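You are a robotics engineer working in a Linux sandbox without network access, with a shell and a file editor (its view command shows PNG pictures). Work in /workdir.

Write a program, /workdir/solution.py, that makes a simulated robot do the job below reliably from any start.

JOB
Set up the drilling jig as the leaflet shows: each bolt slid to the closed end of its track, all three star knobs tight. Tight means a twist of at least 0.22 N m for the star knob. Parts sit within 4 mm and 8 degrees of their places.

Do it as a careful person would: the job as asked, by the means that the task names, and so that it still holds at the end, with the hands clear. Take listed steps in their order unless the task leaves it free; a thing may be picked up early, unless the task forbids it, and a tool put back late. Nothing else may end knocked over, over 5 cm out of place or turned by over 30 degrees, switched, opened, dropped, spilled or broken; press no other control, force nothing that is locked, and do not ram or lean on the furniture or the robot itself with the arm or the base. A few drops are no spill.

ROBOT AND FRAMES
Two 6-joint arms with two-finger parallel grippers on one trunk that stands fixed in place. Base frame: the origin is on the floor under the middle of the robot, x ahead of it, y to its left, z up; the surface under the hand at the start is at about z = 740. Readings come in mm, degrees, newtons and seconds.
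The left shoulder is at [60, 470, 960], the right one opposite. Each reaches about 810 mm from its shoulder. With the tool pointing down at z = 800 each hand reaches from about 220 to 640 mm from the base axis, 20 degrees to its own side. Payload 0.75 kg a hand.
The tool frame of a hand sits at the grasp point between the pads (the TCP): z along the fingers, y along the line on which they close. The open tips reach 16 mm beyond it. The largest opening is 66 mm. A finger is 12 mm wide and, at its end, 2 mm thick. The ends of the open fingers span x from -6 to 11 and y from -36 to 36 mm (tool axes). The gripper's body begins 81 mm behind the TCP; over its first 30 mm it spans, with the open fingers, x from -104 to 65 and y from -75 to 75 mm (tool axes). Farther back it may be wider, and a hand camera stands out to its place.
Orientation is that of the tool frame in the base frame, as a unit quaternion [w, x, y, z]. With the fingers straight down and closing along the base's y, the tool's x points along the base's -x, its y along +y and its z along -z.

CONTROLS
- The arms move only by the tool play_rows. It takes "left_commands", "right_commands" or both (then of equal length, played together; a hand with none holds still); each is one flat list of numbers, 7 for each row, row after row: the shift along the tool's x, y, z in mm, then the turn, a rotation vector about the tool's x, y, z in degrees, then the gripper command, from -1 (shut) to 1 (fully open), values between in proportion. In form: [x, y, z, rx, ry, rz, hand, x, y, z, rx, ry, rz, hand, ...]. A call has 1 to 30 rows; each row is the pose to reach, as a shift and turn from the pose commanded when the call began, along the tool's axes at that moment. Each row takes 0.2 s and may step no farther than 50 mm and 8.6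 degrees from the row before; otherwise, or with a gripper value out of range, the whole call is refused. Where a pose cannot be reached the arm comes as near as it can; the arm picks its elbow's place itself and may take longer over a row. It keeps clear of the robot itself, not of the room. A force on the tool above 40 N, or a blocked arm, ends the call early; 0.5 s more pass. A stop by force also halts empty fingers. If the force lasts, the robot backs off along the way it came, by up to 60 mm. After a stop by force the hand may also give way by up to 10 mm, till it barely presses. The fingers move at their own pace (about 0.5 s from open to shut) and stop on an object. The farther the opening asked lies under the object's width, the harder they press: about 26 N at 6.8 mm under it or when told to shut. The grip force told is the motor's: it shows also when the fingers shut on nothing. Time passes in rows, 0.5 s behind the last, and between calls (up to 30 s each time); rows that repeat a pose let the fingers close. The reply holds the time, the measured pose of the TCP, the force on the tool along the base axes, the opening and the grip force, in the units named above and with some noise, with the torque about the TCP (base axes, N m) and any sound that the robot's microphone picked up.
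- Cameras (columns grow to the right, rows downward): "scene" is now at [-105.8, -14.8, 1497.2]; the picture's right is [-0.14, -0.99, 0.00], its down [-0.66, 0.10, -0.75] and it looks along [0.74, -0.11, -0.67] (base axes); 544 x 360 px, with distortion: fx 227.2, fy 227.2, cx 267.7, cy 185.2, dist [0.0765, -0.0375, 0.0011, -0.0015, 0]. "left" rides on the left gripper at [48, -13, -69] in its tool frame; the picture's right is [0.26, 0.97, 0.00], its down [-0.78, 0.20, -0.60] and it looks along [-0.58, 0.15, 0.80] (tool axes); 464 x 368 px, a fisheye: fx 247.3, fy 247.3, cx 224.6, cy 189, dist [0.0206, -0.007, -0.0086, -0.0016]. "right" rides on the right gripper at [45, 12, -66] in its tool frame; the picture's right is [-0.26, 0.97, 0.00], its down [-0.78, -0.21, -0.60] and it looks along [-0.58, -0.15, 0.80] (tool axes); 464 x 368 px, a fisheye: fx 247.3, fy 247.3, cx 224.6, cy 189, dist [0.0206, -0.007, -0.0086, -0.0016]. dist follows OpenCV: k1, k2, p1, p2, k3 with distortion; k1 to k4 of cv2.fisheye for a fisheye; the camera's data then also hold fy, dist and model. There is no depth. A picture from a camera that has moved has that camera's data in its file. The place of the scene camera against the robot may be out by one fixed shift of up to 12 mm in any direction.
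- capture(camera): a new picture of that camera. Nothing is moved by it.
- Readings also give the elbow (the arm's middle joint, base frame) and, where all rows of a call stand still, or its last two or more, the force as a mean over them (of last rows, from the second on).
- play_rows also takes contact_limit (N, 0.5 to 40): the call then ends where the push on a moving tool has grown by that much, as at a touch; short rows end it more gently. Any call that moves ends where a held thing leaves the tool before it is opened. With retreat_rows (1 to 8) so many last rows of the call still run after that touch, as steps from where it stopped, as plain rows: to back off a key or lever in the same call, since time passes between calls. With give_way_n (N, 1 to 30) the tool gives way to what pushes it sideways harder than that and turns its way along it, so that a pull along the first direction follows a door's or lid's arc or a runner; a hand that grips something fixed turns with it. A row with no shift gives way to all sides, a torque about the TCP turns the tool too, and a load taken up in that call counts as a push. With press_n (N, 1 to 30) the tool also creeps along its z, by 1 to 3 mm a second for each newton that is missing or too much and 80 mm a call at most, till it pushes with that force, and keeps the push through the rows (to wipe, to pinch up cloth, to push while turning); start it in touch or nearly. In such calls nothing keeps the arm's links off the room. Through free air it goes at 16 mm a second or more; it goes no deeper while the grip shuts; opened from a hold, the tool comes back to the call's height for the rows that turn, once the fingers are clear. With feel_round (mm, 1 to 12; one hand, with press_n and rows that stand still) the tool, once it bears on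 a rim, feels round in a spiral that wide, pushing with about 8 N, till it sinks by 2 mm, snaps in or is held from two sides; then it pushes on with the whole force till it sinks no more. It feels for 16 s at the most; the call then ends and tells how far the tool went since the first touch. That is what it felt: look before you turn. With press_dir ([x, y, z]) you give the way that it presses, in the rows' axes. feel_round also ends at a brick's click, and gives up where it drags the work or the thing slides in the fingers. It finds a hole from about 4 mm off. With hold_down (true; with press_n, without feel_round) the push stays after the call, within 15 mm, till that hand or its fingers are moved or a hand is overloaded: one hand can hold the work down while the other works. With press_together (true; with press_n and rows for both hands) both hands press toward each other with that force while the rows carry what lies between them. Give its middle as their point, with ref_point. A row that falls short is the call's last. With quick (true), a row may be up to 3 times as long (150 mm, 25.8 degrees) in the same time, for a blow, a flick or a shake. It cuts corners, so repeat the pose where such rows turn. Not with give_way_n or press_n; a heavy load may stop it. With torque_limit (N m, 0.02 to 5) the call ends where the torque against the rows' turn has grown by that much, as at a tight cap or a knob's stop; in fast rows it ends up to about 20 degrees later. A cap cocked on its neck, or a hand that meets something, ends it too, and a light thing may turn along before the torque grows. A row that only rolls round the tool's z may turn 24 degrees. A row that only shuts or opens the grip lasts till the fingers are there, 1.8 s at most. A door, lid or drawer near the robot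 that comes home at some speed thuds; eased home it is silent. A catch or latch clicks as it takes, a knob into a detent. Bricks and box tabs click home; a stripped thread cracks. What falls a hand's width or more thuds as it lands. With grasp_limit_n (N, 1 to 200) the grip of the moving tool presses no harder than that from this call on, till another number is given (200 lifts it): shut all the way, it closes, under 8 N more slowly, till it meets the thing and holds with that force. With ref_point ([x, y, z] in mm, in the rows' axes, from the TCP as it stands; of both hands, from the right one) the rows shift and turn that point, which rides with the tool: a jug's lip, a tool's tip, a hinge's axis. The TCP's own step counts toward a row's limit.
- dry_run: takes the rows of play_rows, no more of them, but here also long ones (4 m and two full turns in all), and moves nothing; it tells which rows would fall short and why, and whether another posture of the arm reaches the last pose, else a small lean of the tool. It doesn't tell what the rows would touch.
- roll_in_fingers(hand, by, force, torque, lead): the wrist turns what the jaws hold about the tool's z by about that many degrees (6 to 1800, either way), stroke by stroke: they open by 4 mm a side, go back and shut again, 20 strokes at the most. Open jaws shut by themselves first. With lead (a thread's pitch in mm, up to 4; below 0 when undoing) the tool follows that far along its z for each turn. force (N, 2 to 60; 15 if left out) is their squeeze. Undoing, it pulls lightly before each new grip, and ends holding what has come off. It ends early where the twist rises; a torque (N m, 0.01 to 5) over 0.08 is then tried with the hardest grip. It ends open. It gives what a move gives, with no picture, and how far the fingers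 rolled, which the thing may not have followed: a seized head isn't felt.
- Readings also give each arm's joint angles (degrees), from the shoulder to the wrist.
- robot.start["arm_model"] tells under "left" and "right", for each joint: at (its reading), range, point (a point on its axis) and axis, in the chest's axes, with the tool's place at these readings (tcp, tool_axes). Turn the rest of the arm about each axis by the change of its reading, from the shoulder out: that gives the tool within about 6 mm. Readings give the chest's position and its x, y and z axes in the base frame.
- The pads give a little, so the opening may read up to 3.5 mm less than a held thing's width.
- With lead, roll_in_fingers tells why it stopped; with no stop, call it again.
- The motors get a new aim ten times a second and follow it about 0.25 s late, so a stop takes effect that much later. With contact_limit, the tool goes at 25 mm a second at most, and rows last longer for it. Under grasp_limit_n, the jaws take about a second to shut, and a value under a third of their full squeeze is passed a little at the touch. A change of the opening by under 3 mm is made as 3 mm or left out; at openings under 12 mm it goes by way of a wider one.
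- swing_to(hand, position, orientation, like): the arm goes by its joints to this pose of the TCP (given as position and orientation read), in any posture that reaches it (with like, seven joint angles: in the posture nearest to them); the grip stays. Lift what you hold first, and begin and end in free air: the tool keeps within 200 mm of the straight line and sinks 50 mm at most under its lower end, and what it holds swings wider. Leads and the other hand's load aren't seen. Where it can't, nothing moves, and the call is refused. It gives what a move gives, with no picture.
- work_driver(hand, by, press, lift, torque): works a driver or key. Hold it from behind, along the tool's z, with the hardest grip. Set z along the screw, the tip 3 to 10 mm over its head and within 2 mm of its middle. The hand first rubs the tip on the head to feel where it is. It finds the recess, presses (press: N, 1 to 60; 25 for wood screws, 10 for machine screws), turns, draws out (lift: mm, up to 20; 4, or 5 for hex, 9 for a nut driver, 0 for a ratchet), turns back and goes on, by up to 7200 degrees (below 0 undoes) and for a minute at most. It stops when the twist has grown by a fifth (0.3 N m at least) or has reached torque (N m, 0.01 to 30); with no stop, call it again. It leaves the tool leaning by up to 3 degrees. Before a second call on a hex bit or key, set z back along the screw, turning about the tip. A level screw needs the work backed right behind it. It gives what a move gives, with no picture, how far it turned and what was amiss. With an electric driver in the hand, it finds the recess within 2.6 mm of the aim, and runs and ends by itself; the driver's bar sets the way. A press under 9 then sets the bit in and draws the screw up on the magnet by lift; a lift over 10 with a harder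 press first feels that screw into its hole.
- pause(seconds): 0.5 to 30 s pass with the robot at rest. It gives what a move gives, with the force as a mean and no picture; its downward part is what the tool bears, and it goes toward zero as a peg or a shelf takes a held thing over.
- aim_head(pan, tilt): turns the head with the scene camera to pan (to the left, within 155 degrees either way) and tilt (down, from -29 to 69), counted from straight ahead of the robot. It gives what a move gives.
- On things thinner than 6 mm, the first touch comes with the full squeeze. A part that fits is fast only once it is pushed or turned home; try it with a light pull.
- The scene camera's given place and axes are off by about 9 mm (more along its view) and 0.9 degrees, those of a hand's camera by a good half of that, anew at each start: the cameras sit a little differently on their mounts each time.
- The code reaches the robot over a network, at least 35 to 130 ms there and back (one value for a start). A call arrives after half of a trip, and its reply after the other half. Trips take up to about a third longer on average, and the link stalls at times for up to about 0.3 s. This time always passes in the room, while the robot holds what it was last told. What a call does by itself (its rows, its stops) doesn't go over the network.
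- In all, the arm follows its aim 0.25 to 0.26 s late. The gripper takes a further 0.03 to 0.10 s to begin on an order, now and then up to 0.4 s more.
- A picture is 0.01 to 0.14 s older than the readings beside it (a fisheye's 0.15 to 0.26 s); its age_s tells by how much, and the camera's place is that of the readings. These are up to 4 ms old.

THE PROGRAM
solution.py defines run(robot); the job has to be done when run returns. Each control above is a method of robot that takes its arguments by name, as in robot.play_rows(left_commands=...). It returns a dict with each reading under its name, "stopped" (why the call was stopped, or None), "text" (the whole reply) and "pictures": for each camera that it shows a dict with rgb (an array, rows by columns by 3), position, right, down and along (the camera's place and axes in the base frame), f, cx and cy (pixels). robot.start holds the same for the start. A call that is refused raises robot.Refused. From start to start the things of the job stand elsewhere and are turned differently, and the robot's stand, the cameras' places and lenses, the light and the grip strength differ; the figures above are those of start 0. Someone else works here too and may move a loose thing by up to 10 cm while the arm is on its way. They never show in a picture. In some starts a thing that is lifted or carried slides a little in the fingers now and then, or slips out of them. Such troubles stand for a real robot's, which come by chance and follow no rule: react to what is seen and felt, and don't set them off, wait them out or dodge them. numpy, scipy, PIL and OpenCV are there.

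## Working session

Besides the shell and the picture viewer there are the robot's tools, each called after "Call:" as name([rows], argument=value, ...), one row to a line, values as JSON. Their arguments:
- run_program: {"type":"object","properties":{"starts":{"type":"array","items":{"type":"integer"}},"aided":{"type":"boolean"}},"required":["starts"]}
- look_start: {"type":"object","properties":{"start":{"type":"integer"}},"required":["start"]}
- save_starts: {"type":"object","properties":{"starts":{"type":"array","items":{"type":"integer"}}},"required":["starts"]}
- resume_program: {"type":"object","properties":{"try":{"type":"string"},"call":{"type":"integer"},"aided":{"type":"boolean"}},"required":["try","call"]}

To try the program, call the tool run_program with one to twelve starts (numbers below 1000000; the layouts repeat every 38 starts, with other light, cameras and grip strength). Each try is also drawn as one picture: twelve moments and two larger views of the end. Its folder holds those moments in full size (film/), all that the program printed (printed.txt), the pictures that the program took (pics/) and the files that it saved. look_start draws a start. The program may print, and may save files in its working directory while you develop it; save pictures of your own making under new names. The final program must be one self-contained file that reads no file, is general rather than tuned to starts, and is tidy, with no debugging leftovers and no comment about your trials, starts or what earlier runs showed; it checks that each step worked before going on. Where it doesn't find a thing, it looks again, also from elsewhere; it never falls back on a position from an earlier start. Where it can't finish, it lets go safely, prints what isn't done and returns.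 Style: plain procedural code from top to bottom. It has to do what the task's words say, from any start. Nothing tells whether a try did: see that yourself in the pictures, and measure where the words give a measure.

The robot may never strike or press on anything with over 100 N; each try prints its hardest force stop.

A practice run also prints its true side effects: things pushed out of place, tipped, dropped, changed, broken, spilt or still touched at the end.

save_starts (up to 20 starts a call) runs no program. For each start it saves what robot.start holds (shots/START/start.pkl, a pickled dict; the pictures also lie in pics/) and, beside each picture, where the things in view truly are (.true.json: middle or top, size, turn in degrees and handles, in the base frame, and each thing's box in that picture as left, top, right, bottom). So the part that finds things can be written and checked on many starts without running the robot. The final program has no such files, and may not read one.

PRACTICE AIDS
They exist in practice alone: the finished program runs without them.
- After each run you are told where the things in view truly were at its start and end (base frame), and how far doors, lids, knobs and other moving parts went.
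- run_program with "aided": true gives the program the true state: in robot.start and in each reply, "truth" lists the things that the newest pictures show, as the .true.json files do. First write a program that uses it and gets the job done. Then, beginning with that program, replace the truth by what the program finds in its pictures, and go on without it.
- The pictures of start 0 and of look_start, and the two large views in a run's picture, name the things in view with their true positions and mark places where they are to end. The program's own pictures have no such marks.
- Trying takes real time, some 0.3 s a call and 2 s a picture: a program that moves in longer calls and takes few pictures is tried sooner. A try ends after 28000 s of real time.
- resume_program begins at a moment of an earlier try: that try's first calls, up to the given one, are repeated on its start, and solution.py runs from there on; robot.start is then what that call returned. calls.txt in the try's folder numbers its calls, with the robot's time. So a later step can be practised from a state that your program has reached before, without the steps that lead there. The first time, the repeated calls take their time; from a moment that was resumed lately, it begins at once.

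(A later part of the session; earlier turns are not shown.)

Call:
run_program(starts=[76,77,78,79,80,81,83,88,89,90,74,93], aided=true)

```text
start 76: the program ran to its end; ended at 1279 s after 739 calls; force stops 0; side effects: none; picture: runs/041_start76/film.png
truly, at the start (base frame, mm): jig base middle [531.0, -34.0, 753.0], turned 87.0 degrees; backing insert middle [410.0, -420.0, 754.0], turned -8.0 degrees; jig fence middle [483.0, -289.0, 765.0], turned -178.0 degrees; fence stop middle [511.0, -519.0, 751.0], turned -95.0 degrees; track bolt middle [440.0, 173.0, 769.0], turned -90.0 degrees; track bolt middle [515.0, 173.0, 769.0], turned -90.0 degrees; track bolt middle [590.0, 173.0, 769.0], turned -90.0 degrees; star knob middle [426.0, 297.0, 757.0], turned -13.0 degrees; star knob middle [515.0, 248.0, 767.0], turned 90.0 degrees; star knob middle [579.0, 290.0, 758.0], turned -118.0 degrees; knob board middle [515.0, 210.0, 744.0], turned -90.0 degrees; fence board middle [503.0, -375.0, 761.0], turned -91.0 degrees
truly, at the end (base frame, mm): jig base middle [389.0, -64.0, 753.0], turned 95.0 degrees; backing insert middle [429.0, -40.0, 760.0], turned 95.0 degrees; jig fence middle [342.0, -68.0, 782.0], turned 95.0 degrees; fence stop middle [377.0, -105.0, 792.0], turned 95.0 degrees; star knob middle [331.0, -170.0, 802.0], turned -63.0 degrees; star knob middle [313.0, 29.0, 802.0], turned 150.0 degrees; star knob middle [371.0, -106.0, 834.0], turned -128.0 degrees; fence board middle [503.0, -375.0, 761.0], turned -91.0 degrees; knob board middle [515.0, 210.0, 744.0], turned -90.0 degrees
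Trouble: a knob is not where it was
The jig is set up.

start 77: the program ran to its end; ended at 1549 s after 882 calls; force stops 0; side effects: none; picture: runs/041_start77/film.png
truly, at the start (base frame, mm): jig base middle [555.0, 80.0, 753.0], turned -90.0 degrees; backing insert middle [445.0, -380.0, 745.0], turned 4.0 degrees; jig fence middle [500.0, -169.0, 765.0], turned -180.0 degrees; fence stop middle [516.0, -295.0, 760.0], turned 159.0 degrees; track bolt middle [411.0, 339.0, 769.0], turned -32.0 degrees; track bolt middle [456.0, 385.0, 769.0], turned 45.0 degrees; track bolt middle [590.0, 323.0, 769.0], turned -90.0 degrees; star knob middle [442.0, 292.0, 767.0], turned 83.0 degrees; star knob middle [515.0, 398.0, 767.0], turned 90.0 degrees; star knob middle [574.0, 396.0, 767.0], turned 67.0 degrees; knob board middle [515.0, 360.0, 744.0], turned -90.0 degrees; fence board middle [500.0, -220.0, 761.0], turned -90.0 degrees
truly, at the end (base frame, mm): jig base middle [404.0, 80.0, 753.0], turned -114.0 degrees; backing insert middle [357.0, 79.0, 760.0], turned -114.0 degrees; jig fence middle [448.0, 61.0, 782.0], turned -114.0 degrees; fence stop middle [516.0, -295.0, 760.0], turned 159.0 degrees; track bolt middle [498.0, -26.0, 745.0], turned 84.0 degrees; star knob middle [442.0, 292.0, 767.0], turned 83.0 degrees; star knob middle [506.0, 144.0, 802.0], turned -34.0 degrees; star knob middle [425.0, -39.0, 802.0], turned 95.0 degrees; knob board middle [515.0, 360.0, 744.0], turned -90.0 degrees; fence board middle [500.0, -220.0, 761.0], turned -90.0 degrees
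Trouble: the bolt has fallen over
Trouble: a bolt is not where it was
Trouble: the bolt could not be taken
Trouble: the bolt could not be taken
Trouble: the bolt could not be taken
Trouble: the bolt could not be taken
Trouble: a bolt is not where it was
Trouble: no bolt can be brought to its place
Trouble: no bolt can be brought to its place
Trouble: no bolt can be brought to its place
Trouble: no bolt can be brought to its place
Trouble: no bolt can be brought to its place
Trouble: no bolt can be brought to its place
Trouble: no bolt can be brought to its place
Trouble: no bolt can be brought to its place
Trouble: no bolt can be brought to its place
Not done: the third bolt, the stop, the third knob

start 78: the program ran to its end; ended at 1300 s after 806 calls; force stops 0; side effects: none; picture: runs/041_start78/film.png
truly, at the start (base frame, mm): jig base middle [548.0, -3.0, 753.0], turned 35.0 degrees; backing insert middle [419.0, -440.0, 751.0], turned 123.0 degrees; jig fence middle [550.0, -269.0, 765.0], turned 180.0 degrees; fence stop middle [556.0, -427.0, 755.0], turned -171.0 degrees; track bolt middle [490.0, 222.0, 769.0], turned -90.0 degrees; track bolt middle [565.0, 222.0, 769.0], turned -90.0 degrees; track bolt middle [640.0, 222.0, 769.0], turned -90.0 degrees; star knob middle [407.0, 392.0, 758.0], turned 13.0 degrees; star knob middle [565.0, 298.0, 767.0], turned 90.0 degrees; star knob middle [643.0, 282.0, 767.0], turned -79.0 degrees; knob board middle [565.0, 260.0, 744.0], turned -90.0 degrees
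truly, at the end (base frame, mm): jig base middle [400.0, -20.0, 752.0], turned 83.0 degrees; backing insert middle [444.0, -5.0, 760.0], turned -97.0 degrees; jig fence middle [352.0, -14.0, 780.0], turned 83.0 degrees; fence stop middle [379.0, -57.0, 791.0], turned 82.0 degrees; track bolt middle [372.0, -56.0, 810.0], turned 164.0 degrees; star knob middle [372.0, -56.0, 833.0], turned 73.0 degrees; star knob middle [344.0, 88.0, 800.0], turned 18.0 degrees; star knob middle [320.0, -111.0, 800.0], turned -71.0 degrees; fence board middle [550.0, -320.0, 761.0], turned -90.0 degrees; knob board middle [565.0, 260.0, 744.0], turned -90.0 degrees
Trouble: a insert is not where it was
The jig is set up.

start 79: the program ran to its end; ended at 1373 s after 839 calls; force stops 0; side effects: none; picture: runs/041_start79/film.png
truly, at the start (base frame, mm): jig base middle [418.0, 74.0, 753.0], turned 83.0 degrees; backing insert middle [452.0, -295.0, 754.0], turned -114.0 degrees; jig fence middle [450.0, -169.0, 765.0], turned 180.0 degrees; fence stop middle [365.0, -377.0, 751.0], turned 97.0 degrees; track bolt middle [362.0, 458.0, 745.0], turned -90.0 degrees; track bolt middle [465.0, 323.0, 769.0], turned -90.0 degrees; track bolt middle [515.0, 322.0, 769.0], turned -113.0 degrees; star knob middle [406.0, 389.0, 767.0], turned 8.0 degrees; star knob middle [465.0, 398.0, 767.0], turned 90.0 degrees; star knob middle [540.0, 398.0, 767.0], turned 90.0 degrees; knob board middle [465.0, 360.0, 744.0], turned -90.0 degrees; fence board middle [450.0, -220.0, 761.0], turned -90.0 degrees
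truly, at the end (base frame, mm): jig base middle [337.0, 97.0, 753.0], turned 77.0 degrees; backing insert middle [382.0, 108.0, 761.0], turned -103.0 degrees; jig fence middle [290.0, 108.0, 781.0], turned 77.0 degrees; fence stop middle [313.0, 62.0, 792.0], turned 77.0 degrees; star knob middle [292.0, 209.0, 803.0], turned -168.0 degrees; star knob middle [306.0, 63.0, 834.0], turned 157.0 degrees; star knob middle [248.0, 14.0, 801.0], turned 163.0 degrees; knob board middle [465.0, 360.0, 744.0], turned -90.0 degrees; fence board middle [450.0, -220.0, 761.0], turned -90.0 degrees
Trouble: a insert is not where it was
The jig is set up.

start 80: the program ran to its end; ended at 1500 s after 930 calls; force stops 0; side effects: none; picture: runs/041_start80/film.png
truly, at the start (base frame, mm): jig base middle [547.0, 44.0, 753.0], turned -8.0 degrees; backing insert middle [521.0, -382.0, 754.0], turned 44.0 degrees; jig fence middle [546.0, -216.0, 765.0], turned -161.0 degrees; fence stop middle [394.0, -407.0, 755.0], turned 120.0 degrees; track bolt middle [506.0, 220.0, 769.0], turned -63.0 degrees; track bolt middle [565.0, 222.0, 769.0], turned -90.0 degrees; track bolt middle [640.0, 222.0, 769.0], turned -90.0 degrees; star knob middle [471.0, 270.0, 767.0], turned 14.0 degrees; star knob middle [565.0, 298.0, 767.0], turned 90.0 degrees; star knob middle [689.0, 339.0, 758.0], turned -8.0 degrees; knob board middle [565.0, 260.0, 744.0], turned -90.0 degrees
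truly, at the end (base frame, mm): jig base middle [407.0, 11.0, 753.0], turned -79.0 degrees; backing insert middle [370.0, -17.0, 760.0], turned 11.0 degrees; jig fence middle [454.0, 21.0, 782.0], turned -79.0 degrees; fence stop middle [415.0, 53.0, 792.0], turned -80.0 degrees; star knob middle [493.0, -74.0, 802.0], turned 55.0 degrees; star knob middle [454.0, 122.0, 802.0], turned 2.0 degrees; star knob middle [421.0, 55.0, 834.0], turned -114.0 degrees; fence board middle [549.0, -321.0, 761.0], turned -90.0 degrees; knob board middle [565.0, 260.0, 744.0], turned -90.0 degrees
Trouble: the bolt has fallen over
Trouble: a bolt is not where it was
Trouble: the bolt could not be taken
The jig is set up.

start 81: the program ran to its end; ended at 1331 s after 857 calls; force stops 0; side effects: none; picture: runs/041_start81/film.png
truly, at the start (base frame, mm): jig base middle [514.0, 125.0, 753.0], turned -177.0 degrees; backing insert middle [506.0, -381.0, 745.0], turned -83.0 degrees; jig fence middle [491.0, -170.0, 765.0], turned 179.0 degrees; fence stop middle [480.0, -273.0, 760.0], turned 99.0 degrees; track bolt middle [440.0, 322.0, 769.0], turned -90.0 degrees; track bolt middle [515.0, 322.0, 769.0], turned -90.0 degrees; track bolt middle [562.0, 320.0, 769.0], turned -116.0 degrees; star knob middle [439.0, 368.0, 767.0], turned 41.0 degrees; star knob middle [525.0, 271.0, 758.0], turned -10.0 degrees; star knob middle [590.0, 398.0, 767.0], turned 90.0 degrees; knob board middle [515.0, 360.0, 744.0], turned -90.0 degrees; fence board middle [490.0, -220.0, 761.0], turned -91.0 degrees
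truly, at the end (base frame, mm): jig base middle [406.0, 76.0, 753.0], turned -126.0 degrees; backing insert middle [360.0, 84.0, 760.0], turned 144.0 degrees; jig fence middle [445.0, 48.0, 782.0], turned -126.0 degrees; fence stop middle [442.0, 99.0, 792.0], turned -126.0 degrees; star knob middle [447.0, 95.0, 834.0], turned 31.0 degrees; star knob middle [402.0, -45.0, 802.0], turned -100.0 degrees; star knob middle [520.0, 117.0, 802.0], turned 141.0 degrees; knob board middle [515.0, 360.0, 744.0], turned -90.0 degrees; fence board middle [490.0, -220.0, 761.0], turned -91.0 degrees
Trouble: the fence has slid in the fingers
The jig is set up.

start 83: the program ran to its end; ended at 1253 s after 764 calls; force stops 0; side effects: none; picture: runs/041_start83/film.png
truly, at the start (base frame, mm): jig base middle [555.0, 80.0, 753.0], turned -90.0 degrees; backing insert middle [375.0, -261.0, 754.0], turned 157.0 degrees; jig fence middle [500.0, -169.0, 765.0], turned 180.0 degrees; fence stop middle [455.0, -350.0, 751.0], turned 70.0 degrees; track bolt middle [369.0, 403.0, 745.0], turned -6.0 degrees; track bolt middle [515.0, 323.0, 769.0], turned -90.0 degrees; track bolt middle [590.0, 346.0, 769.0], turned -76.0 degrees; star knob middle [427.0, 330.0, 767.0], turned -86.0 degrees; star knob middle [499.0, 385.0, 767.0], turned 134.0 degrees; star knob middle [617.0, 429.0, 767.0], turned 65.0 degrees; knob board middle [515.0, 360.0, 744.0], turned -90.0 degrees; fence board middle [500.0, -220.0, 761.0], turned -90.0 degrees
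truly, at the end (base frame, mm): jig base middle [403.0, 72.0, 753.0], turned -115.0 degrees; backing insert middle [356.0, 72.0, 760.0], turned 156.0 degrees; jig fence middle [447.0, 53.0, 782.0], turned -115.0 degrees; fence stop middle [434.0, 102.0, 792.0], turned -116.0 degrees; star knob middle [506.0, 135.0, 802.0], turned 155.0 degrees; star knob middle [423.0, -47.0, 802.0], turned 146.0 degrees; star knob middle [440.0, 99.0, 834.0], turned 27.0 degrees; knob board middle [515.0, 360.0, 744.0], turned -90.0 degrees; fence board middle [500.0, -220.0, 761.0], turned -90.0 degrees
Trouble: a knob is not where it was
The jig is set up.

start 88: the program ran to its end; ended at 1445 s after 904 calls; force stops 0; side effects: none; picture: runs/041_start88/film.png
truly, at the start (base frame, mm): jig base middle [476.0, -71.0, 753.0], turned -27.0 degrees; backing insert middle [490.0, -435.0, 754.0], turned -136.0 degrees; jig fence middle [492.0, -321.0, 765.0], turned 178.0 degrees; fence stop middle [612.0, -440.0, 760.0], turned 49.0 degrees; track bolt middle [369.0, 223.0, 745.0], turned -179.0 degrees; track bolt middle [501.0, 166.0, 769.0], turned -25.0 degrees; track bolt middle [620.0, 292.0, 760.0], turned -149.0 degrees; star knob middle [448.0, 354.0, 758.0], turned 172.0 degrees; star knob middle [515.0, 224.0, 767.0], turned -158.0 degrees; star knob middle [590.0, 248.0, 767.0], turned 90.0 degrees; knob board middle [515.0, 210.0, 744.0], turned -90.0 degrees; fence board middle [491.0, -371.0, 761.0], turned -92.0 degrees
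truly, at the end (base frame, mm): jig base middle [395.0, -78.0, 753.0], turned -59.0 degrees; backing insert middle [369.0, -117.0, 760.0], turned -59.0 degrees; jig fence middle [436.0, -53.0, 782.0], turned -59.0 degrees; fence stop middle [388.0, -35.0, 792.0], turned -59.0 degrees; track bolt middle [394.0, -32.0, 811.0], turned 27.0 degrees; star knob middle [394.0, -32.0, 834.0], turned 80.0 degrees; star knob middle [504.0, -129.0, 802.0], turned -92.0 degrees; star knob middle [401.0, 43.0, 802.0], turned -41.0 degrees; fence board middle [491.0, -371.0, 761.0], turned -92.0 degrees; knob board middle [515.0, 210.0, 744.0], turned -90.0 degrees
Trouble: the stop is not where it was
The jig is set up.

start 89: the program ran to its end; ended at 1232 s after 775 calls; force stops 0; side effects: none; picture: runs/041_start89/film.png
truly, at the start (base frame, mm): jig base middle [527.0, 29.0, 753.0], turned 89.0 degrees; backing insert middle [409.0, -343.0, 754.0], turned -40.0 degrees; jig fence middle [500.0, -219.0, 765.0], turned -180.0 degrees; fence stop middle [402.0, -437.0, 751.0], turned 145.0 degrees; track bolt middle [421.0, 284.0, 769.0], turned 101.0 degrees; track bolt middle [500.0, 295.0, 769.0], turned -143.0 degrees; track bolt middle [590.0, 273.0, 769.0], turned -90.0 degrees; star knob middle [347.0, 342.0, 758.0], turned 60.0 degrees; star knob middle [471.0, 348.0, 767.0], turned 44.0 degrees; star knob middle [602.0, 374.0, 767.0], turned -87.0 degrees; knob board middle [515.0, 310.0, 744.0], turned -90.0 degrees; fence board middle [500.0, -270.0, 761.0], turned -90.0 degrees
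truly, at the end (base frame, mm): jig base middle [375.0, 2.0, 753.0], turned 82.0 degrees; backing insert middle [419.0, 16.0, 761.0], turned -8.0 degrees; jig fence middle [327.0, 9.0, 781.0], turned 81.0 degrees; fence stop middle [353.0, -36.0, 792.0], turned 83.0 degrees; track bolt middle [346.0, -35.0, 811.0], turned 166.0 degrees; star knob middle [345.0, -35.0, 834.0], turned -19.0 degrees; star knob middle [292.0, -87.0, 801.0], turned 69.0 degrees; star knob middle [321.0, 111.0, 803.0], turned -163.0 degrees; knob board middle [515.0, 310.0, 744.0], turned -90.0 degrees; fence board middle [500.0, -270.0, 761.0], turned -90.0 degrees
The jig is set up.

start 90: the program ran to its end; ended at 1297 s after 789 calls; force stops 1, the hardest at 40 N; side effects: none; picture: runs/041_start90/film.png
truly, at the start (base frame, mm): jig base middle [465.0, 12.0, 753.0], turned 89.0 degrees; backing insert middle [488.0, -478.0, 745.0], turned 150.0 degrees; jig fence middle [523.0, -280.0, 765.0], turned -173.0 degrees; fence stop middle [511.0, -382.0, 760.0], turned -110.0 degrees; track bolt middle [373.0, 225.0, 745.0], turned 173.0 degrees; track bolt middle [515.0, 223.0, 769.0], turned -90.0 degrees; track bolt middle [590.0, 223.0, 769.0], turned -90.0 degrees; star knob middle [391.0, 344.0, 758.0], turned -19.0 degrees; star knob middle [515.0, 298.0, 767.0], turned 90.0 degrees; star knob middle [598.0, 295.0, 767.0], turned -94.0 degrees; knob board middle [515.0, 260.0, 744.0], turned -90.0 degrees
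truly, at the end (base frame, mm): jig base middle [363.0, -19.0, 753.0], turned 84.0 degrees; backing insert middle [407.0, -4.0, 761.0], turned 84.0 degrees; jig fence middle [316.0, -14.0, 781.0], turned 84.0 degrees; fence stop middle [344.0, -57.0, 791.0], turned 83.0 degrees; star knob middle [336.0, -57.0, 834.0], turned -17.0 degrees; star knob middle [285.0, -112.0, 801.0], turned 111.0 degrees; star knob middle [305.0, 87.0, 802.0], turned -162.0 degrees; fence board middle [500.0, -320.0, 761.0], turned -90.0 degrees; knob board middle [518.0, 259.0, 744.0], turned -90.0 degrees
The jig is set up.

start 74: the program ran to its end; ended at 1284 s after 750 calls; force stops 0; side effects: none; picture: runs/041_start74/film.png
truly, at the start (base frame, mm): jig base middle [574.0, 45.0, 753.0], turned 90.0 degrees; backing insert middle [380.0, -263.0, 754.0], turned -113.0 degrees; jig fence middle [500.0, -169.0, 765.0], turned -180.0 degrees; fence stop middle [587.0, -360.0, 751.0], turned -29.0 degrees; track bolt middle [415.0, 349.0, 769.0], turned 133.0 degrees; track bolt middle [510.0, 366.0, 769.0], turned -82.0 degrees; star knob middle [414.0, 415.0, 767.0], turned 98.0 degrees; star knob middle [480.0, 319.0, 767.0], turned 108.0 degrees; star knob middle [586.0, 423.0, 767.0], turned 95.0 degrees; fence board middle [500.0, -220.0, 761.0], turned -90.0 degrees; knob board middle [515.0, 378.0, 744.0], turned -85.0 degrees
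truly, at the end (base frame, mm): jig base middle [374.0, 63.0, 753.0], turned 80.0 degrees; backing insert middle [418.0, 75.0, 761.0], turned 80.0 degrees; jig fence middle [327.0, 71.0, 781.0], turned 80.0 degrees; fence stop middle [352.0, 27.0, 792.0], turned 81.0 degrees; star knob middle [289.0, -25.0, 801.0], turned 162.0 degrees; star knob middle [323.0, 172.0, 802.0], turned -77.0 degrees; star knob middle [344.0, 27.0, 834.0], turned 105.0 degrees; knob board middle [515.0, 378.0, 744.0], turned -85.0 degrees; fence board middle [500.0, -220.0, 761.0], turned -90.0 degrees
Trouble: a knob is not where it was
The jig is set up.

start 93: the program ran to its end; ended at 1356 s after 859 calls; force stops 0; side effects: none; picture: runs/041_start93/film.png
truly, at the start (base frame, mm): jig base middle [476.0, 51.0, 753.0], turned -177.0 degrees; backing insert middle [437.0, -402.0, 750.0], turned -40.0 degrees; jig fence middle [474.0, -182.0, 765.0], turned 163.0 degrees; fence stop middle [441.0, -296.0, 760.0], turned 90.0 degrees; track bolt middle [440.0, 273.0, 769.0], turned -90.0 degrees; track bolt middle [515.0, 273.0, 769.0], turned -90.0 degrees; track bolt middle [590.0, 273.0, 769.0], turned -90.0 degrees; star knob middle [440.0, 348.0, 767.0], turned 90.0 degrees; star knob middle [515.0, 348.0, 767.0], turned 90.0 degrees; star knob middle [600.0, 379.0, 767.0], turned -158.0 degrees; knob board middle [515.0, 310.0, 744.0], turned -90.0 degrees
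truly, at the end (base frame, mm): jig base middle [393.0, 72.0, 753.0], turned -109.0 degrees; backing insert middle [347.0, 66.0, 760.0], turned -109.0 degrees; jig fence middle [438.0, 56.0, 782.0], turned -109.0 degrees; fence stop middle [421.0, 104.0, 792.0], turned -109.0 degrees; star knob middle [427.0, 102.0, 834.0], turned 32.0 degrees; star knob middle [490.0, 145.0, 802.0], turned -30.0 degrees; star knob middle [426.0, -45.0, 802.0], turned -145.0 degrees; knob board middle [515.0, 310.0, 744.0], turned -90.0 degrees; fence board middle [500.0, -270.0, 761.0], turned -90.0 degrees
The jig is set up.
```

```bash
cd /workdir; grep -n "PRINT\|STEP" runs/041_start77/notes.txt | head -40; grep -n "PRINT\|STEP" runs/041_start80/notes.txt | head -40; for s in 76 78 79 80 81 83 88 89 90 74 93; do grep "   true" runs/041_start$s/notes.txt | tail -1; done
```

```text
12:[69 151s] STEP the insert
51:[124 231s] STEP the first bolt
78:[185 305s] STEP the second bolt
87:[203 333s] PRINT Trouble: the bolt has fallen over
90:[208 347s] STEP the first bolt
96:[211 357s] STEP the second bolt
100:[215 366s] PRINT Trouble: a bolt is not where it was
104:[225 380s] STEP the first bolt
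110:[227 385s] STEP the second bolt
137:[295 474s] STEP the fence
182:[354 547s] STEP the first knob
261:[463 738s] STEP the second knob
338:[562 908s] STEP the third bolt
354:[602 984s] PRINT Trouble: the bolt could not be taken
359:[616 1012s] STEP the third bolt
381:[654 1078s] PRINT Trouble: the bolt could not be taken
386:[669 1115s] STEP the third bolt
412:[713 1206s] PRINT Trouble: the bolt could not be taken
417:[725 1221s] STEP the third bolt
430:[753 1266s] PRINT Trouble: the bolt could not be taken
435:[767 1296s] STEP the third bolt
439:[772 1313s] PRINT Trouble: a bolt is not where it was
444:[785 1339s] STEP the third bolt
445:[785 1339s] PRINT Trouble: no bolt can be brought to its place
450:[797 1364s] STEP the third bolt
451:[797 1364s] PRINT Trouble: no bolt can be brought to its place
456:[809 1390s] STEP the third bolt
457:[809 1390s] PRINT Trouble: no bolt can be brought to its place
462:[821 1416s] STEP the third bolt
463:[821 1416s] PRINT Trouble: no bolt can be brought to its place
468:[833 1442s] STEP the third bolt
469:[833 1442s] PRINT Trouble: no bolt can be brought to its place
474:[845 1467s] STEP the third bolt
475:[845 1467s] PRINT Trouble: no bolt can be brought to its place
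480:[857 1493s] STEP the third bolt
481:[857 1493s] PRINT Trouble: no bolt can be brought to its place
486:[869 1519s] STEP the third bolt
487:[869 1519s] PRINT Trouble: no bolt can be brought to its place
492:[881 1544s] STEP the third bolt
493:[881 1544s] PRINT Trouble: no bolt can be brought to its place
12:[70 165s] STEP the insert
37:[100 201s] STEP the first bolt
71:[185 316s] STEP the second bolt
84:[219 377s] PRINT Trouble: the bolt has fallen over
87:[223 383s] STEP the first bolt
94:[226 392s] STEP the second bolt
98:[231 410s] PRINT Trouble: a bolt is not where it was
102:[241 422s] STEP the first bolt
109:[244 431s] STEP the second bolt
140:[319 529s] STEP the fence
185:[379 598s] STEP the first knob
293:[527 842s] STEP the second knob
363:[625 994s] STEP the third bolt
390:[675 1094s] PRINT Trouble: the bolt could not be taken
395:[690 1129s] STEP the third bolt
436:[787 1265s] STEP the stop
469:[821 1324s] STEP the third knob
559:[930 1500s] PRINT The jig is set up.
[738 1275s]    true insert [ 20 -42  20] 0 0; fence [ 0 47 42] 0 0; stop [-40  16  52] 0 0; bolt [99 68 39] 175 0; bolt [-101   67   39] 175 0; bolt [-40  22  71] 84 0; knob [-101   67   62] -158 0; knob [99 68 62] 55 0; knob [-40  22  94] 137 0;
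[805 1296s]    true insert [ 20 -42  20] -180 1; fence [ 0 48 40] 0 1; stop [-39  16  51] -1 1; bolt [-100   67   37] 175 1; bolt [-39  23  70] 81 1; knob [-39  23  93] -10 1; knob [100  69  60] -65 1; knob [-100   68   60] -154 1;
[838 1369s]    true insert [ 21 -41  21] -180 1; fence [ 0 48 41] 0 1; stop [-40  16  52] 0 1; bolt [-40  23  71] -96 1; bolt [100  68  39] -5 1; bolt [-101   67   37] -5 1; knob [99 69 63] 115 1; knob [-40  23  94] 80 1; knob [-101   68   61] 86 1;
[929 1495s]    true insert [ 20 -42  20] 90 0; fence [-1 48 42] 0 0; stop [-40  16  52] -1 0; bolt [-41  22  71] 84 0; knob [100  68  62] 134 0; knob [-100   67   62] 81 0; knob [-41  22  94] -35 0;
[855 1323s]    true insert [ 21 -42  20] -90 0; fence [ 0 48 42] 0 0; stop [-40  16  52] 0 0; bolt [-39  22  71] 81 0; bolt [-100   68   39] 179 0; bolt [100  68  39] -6 0; knob [-39  22  94] 157 0; knob [100  68  62] 26 0; knob [-100   68   62] -93 0;
[762 1245s]    true insert [ 20 -43  20] -89 0; fence [-1 48 42] 0 0; stop [-40  15  52] -1 0; bolt [-40  22  71] -96 0; bolt [99 68 39] -5 0; bolt [-101   67   39] -5 0; knob [-101   67   62] -90 0; knob [99 68 62] -99 0; knob [-40  22  94] 142 0;
[903 1439s]    true insert [ 20 -42  20] 0 0; fence [ 0 48 42] 0 0; stop [-40  16  52] 0 0; bolt [-40  23  71] 86 0; bolt [-101   67   39] -6 0; bolt [100  67  39] 174 0; knob [-40  23  94] 139 0; knob [100  67  62] -33 0; knob [-101   67   62] 18 0;
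[774 1228s]    true insert [ 20 -42  21] -90 1; fence [ 0 49 41] -1 1; stop [-41  16  52] 1 1; bolt [101  68  39] -6 1; bolt [-41  24  71] 84 1; knob [-41  25  94] -101 1; knob [-100   70   61] -13 1; knob [100  69  63] 115 1;
[788 1293s]    true insert [ 20 -42  21] 0 1; fence [ 0 47 41] 0 1; stop [-40  15  51] -1 1; bolt [-40  23  70] 84 1; knob [-41  23  94] -101 1; knob [-101   68   61] 27 1; knob [99 69 62] 114 1;
[749 1279s]    true insert [ 19 -41  21] 0 1; fence [ 0 48 41] 0 1; stop [-39  15  52] 1 1; bolt [100  68  39] -6 1; bolt [-101   67   37] 174 1; bolt [-40  22  70] 89 1; knob [-101   68   61] 82 1; knob [98 69 62] -157 1; knob [-41  23  94] 25 1;
[857 1348s]    true insert [ 21 -42  20] 0 0; fence [ 0 48 42] 0 0; stop [-39  16  52] 0 0; bolt [-101   68   39] 175 0; bolt [100  69  39] 175 0; bolt [-39  22  71] 84 0; knob [-39  22  94] 141 0; knob [-101   68   62] 79 0; knob [100  69  62] -36 0;
```

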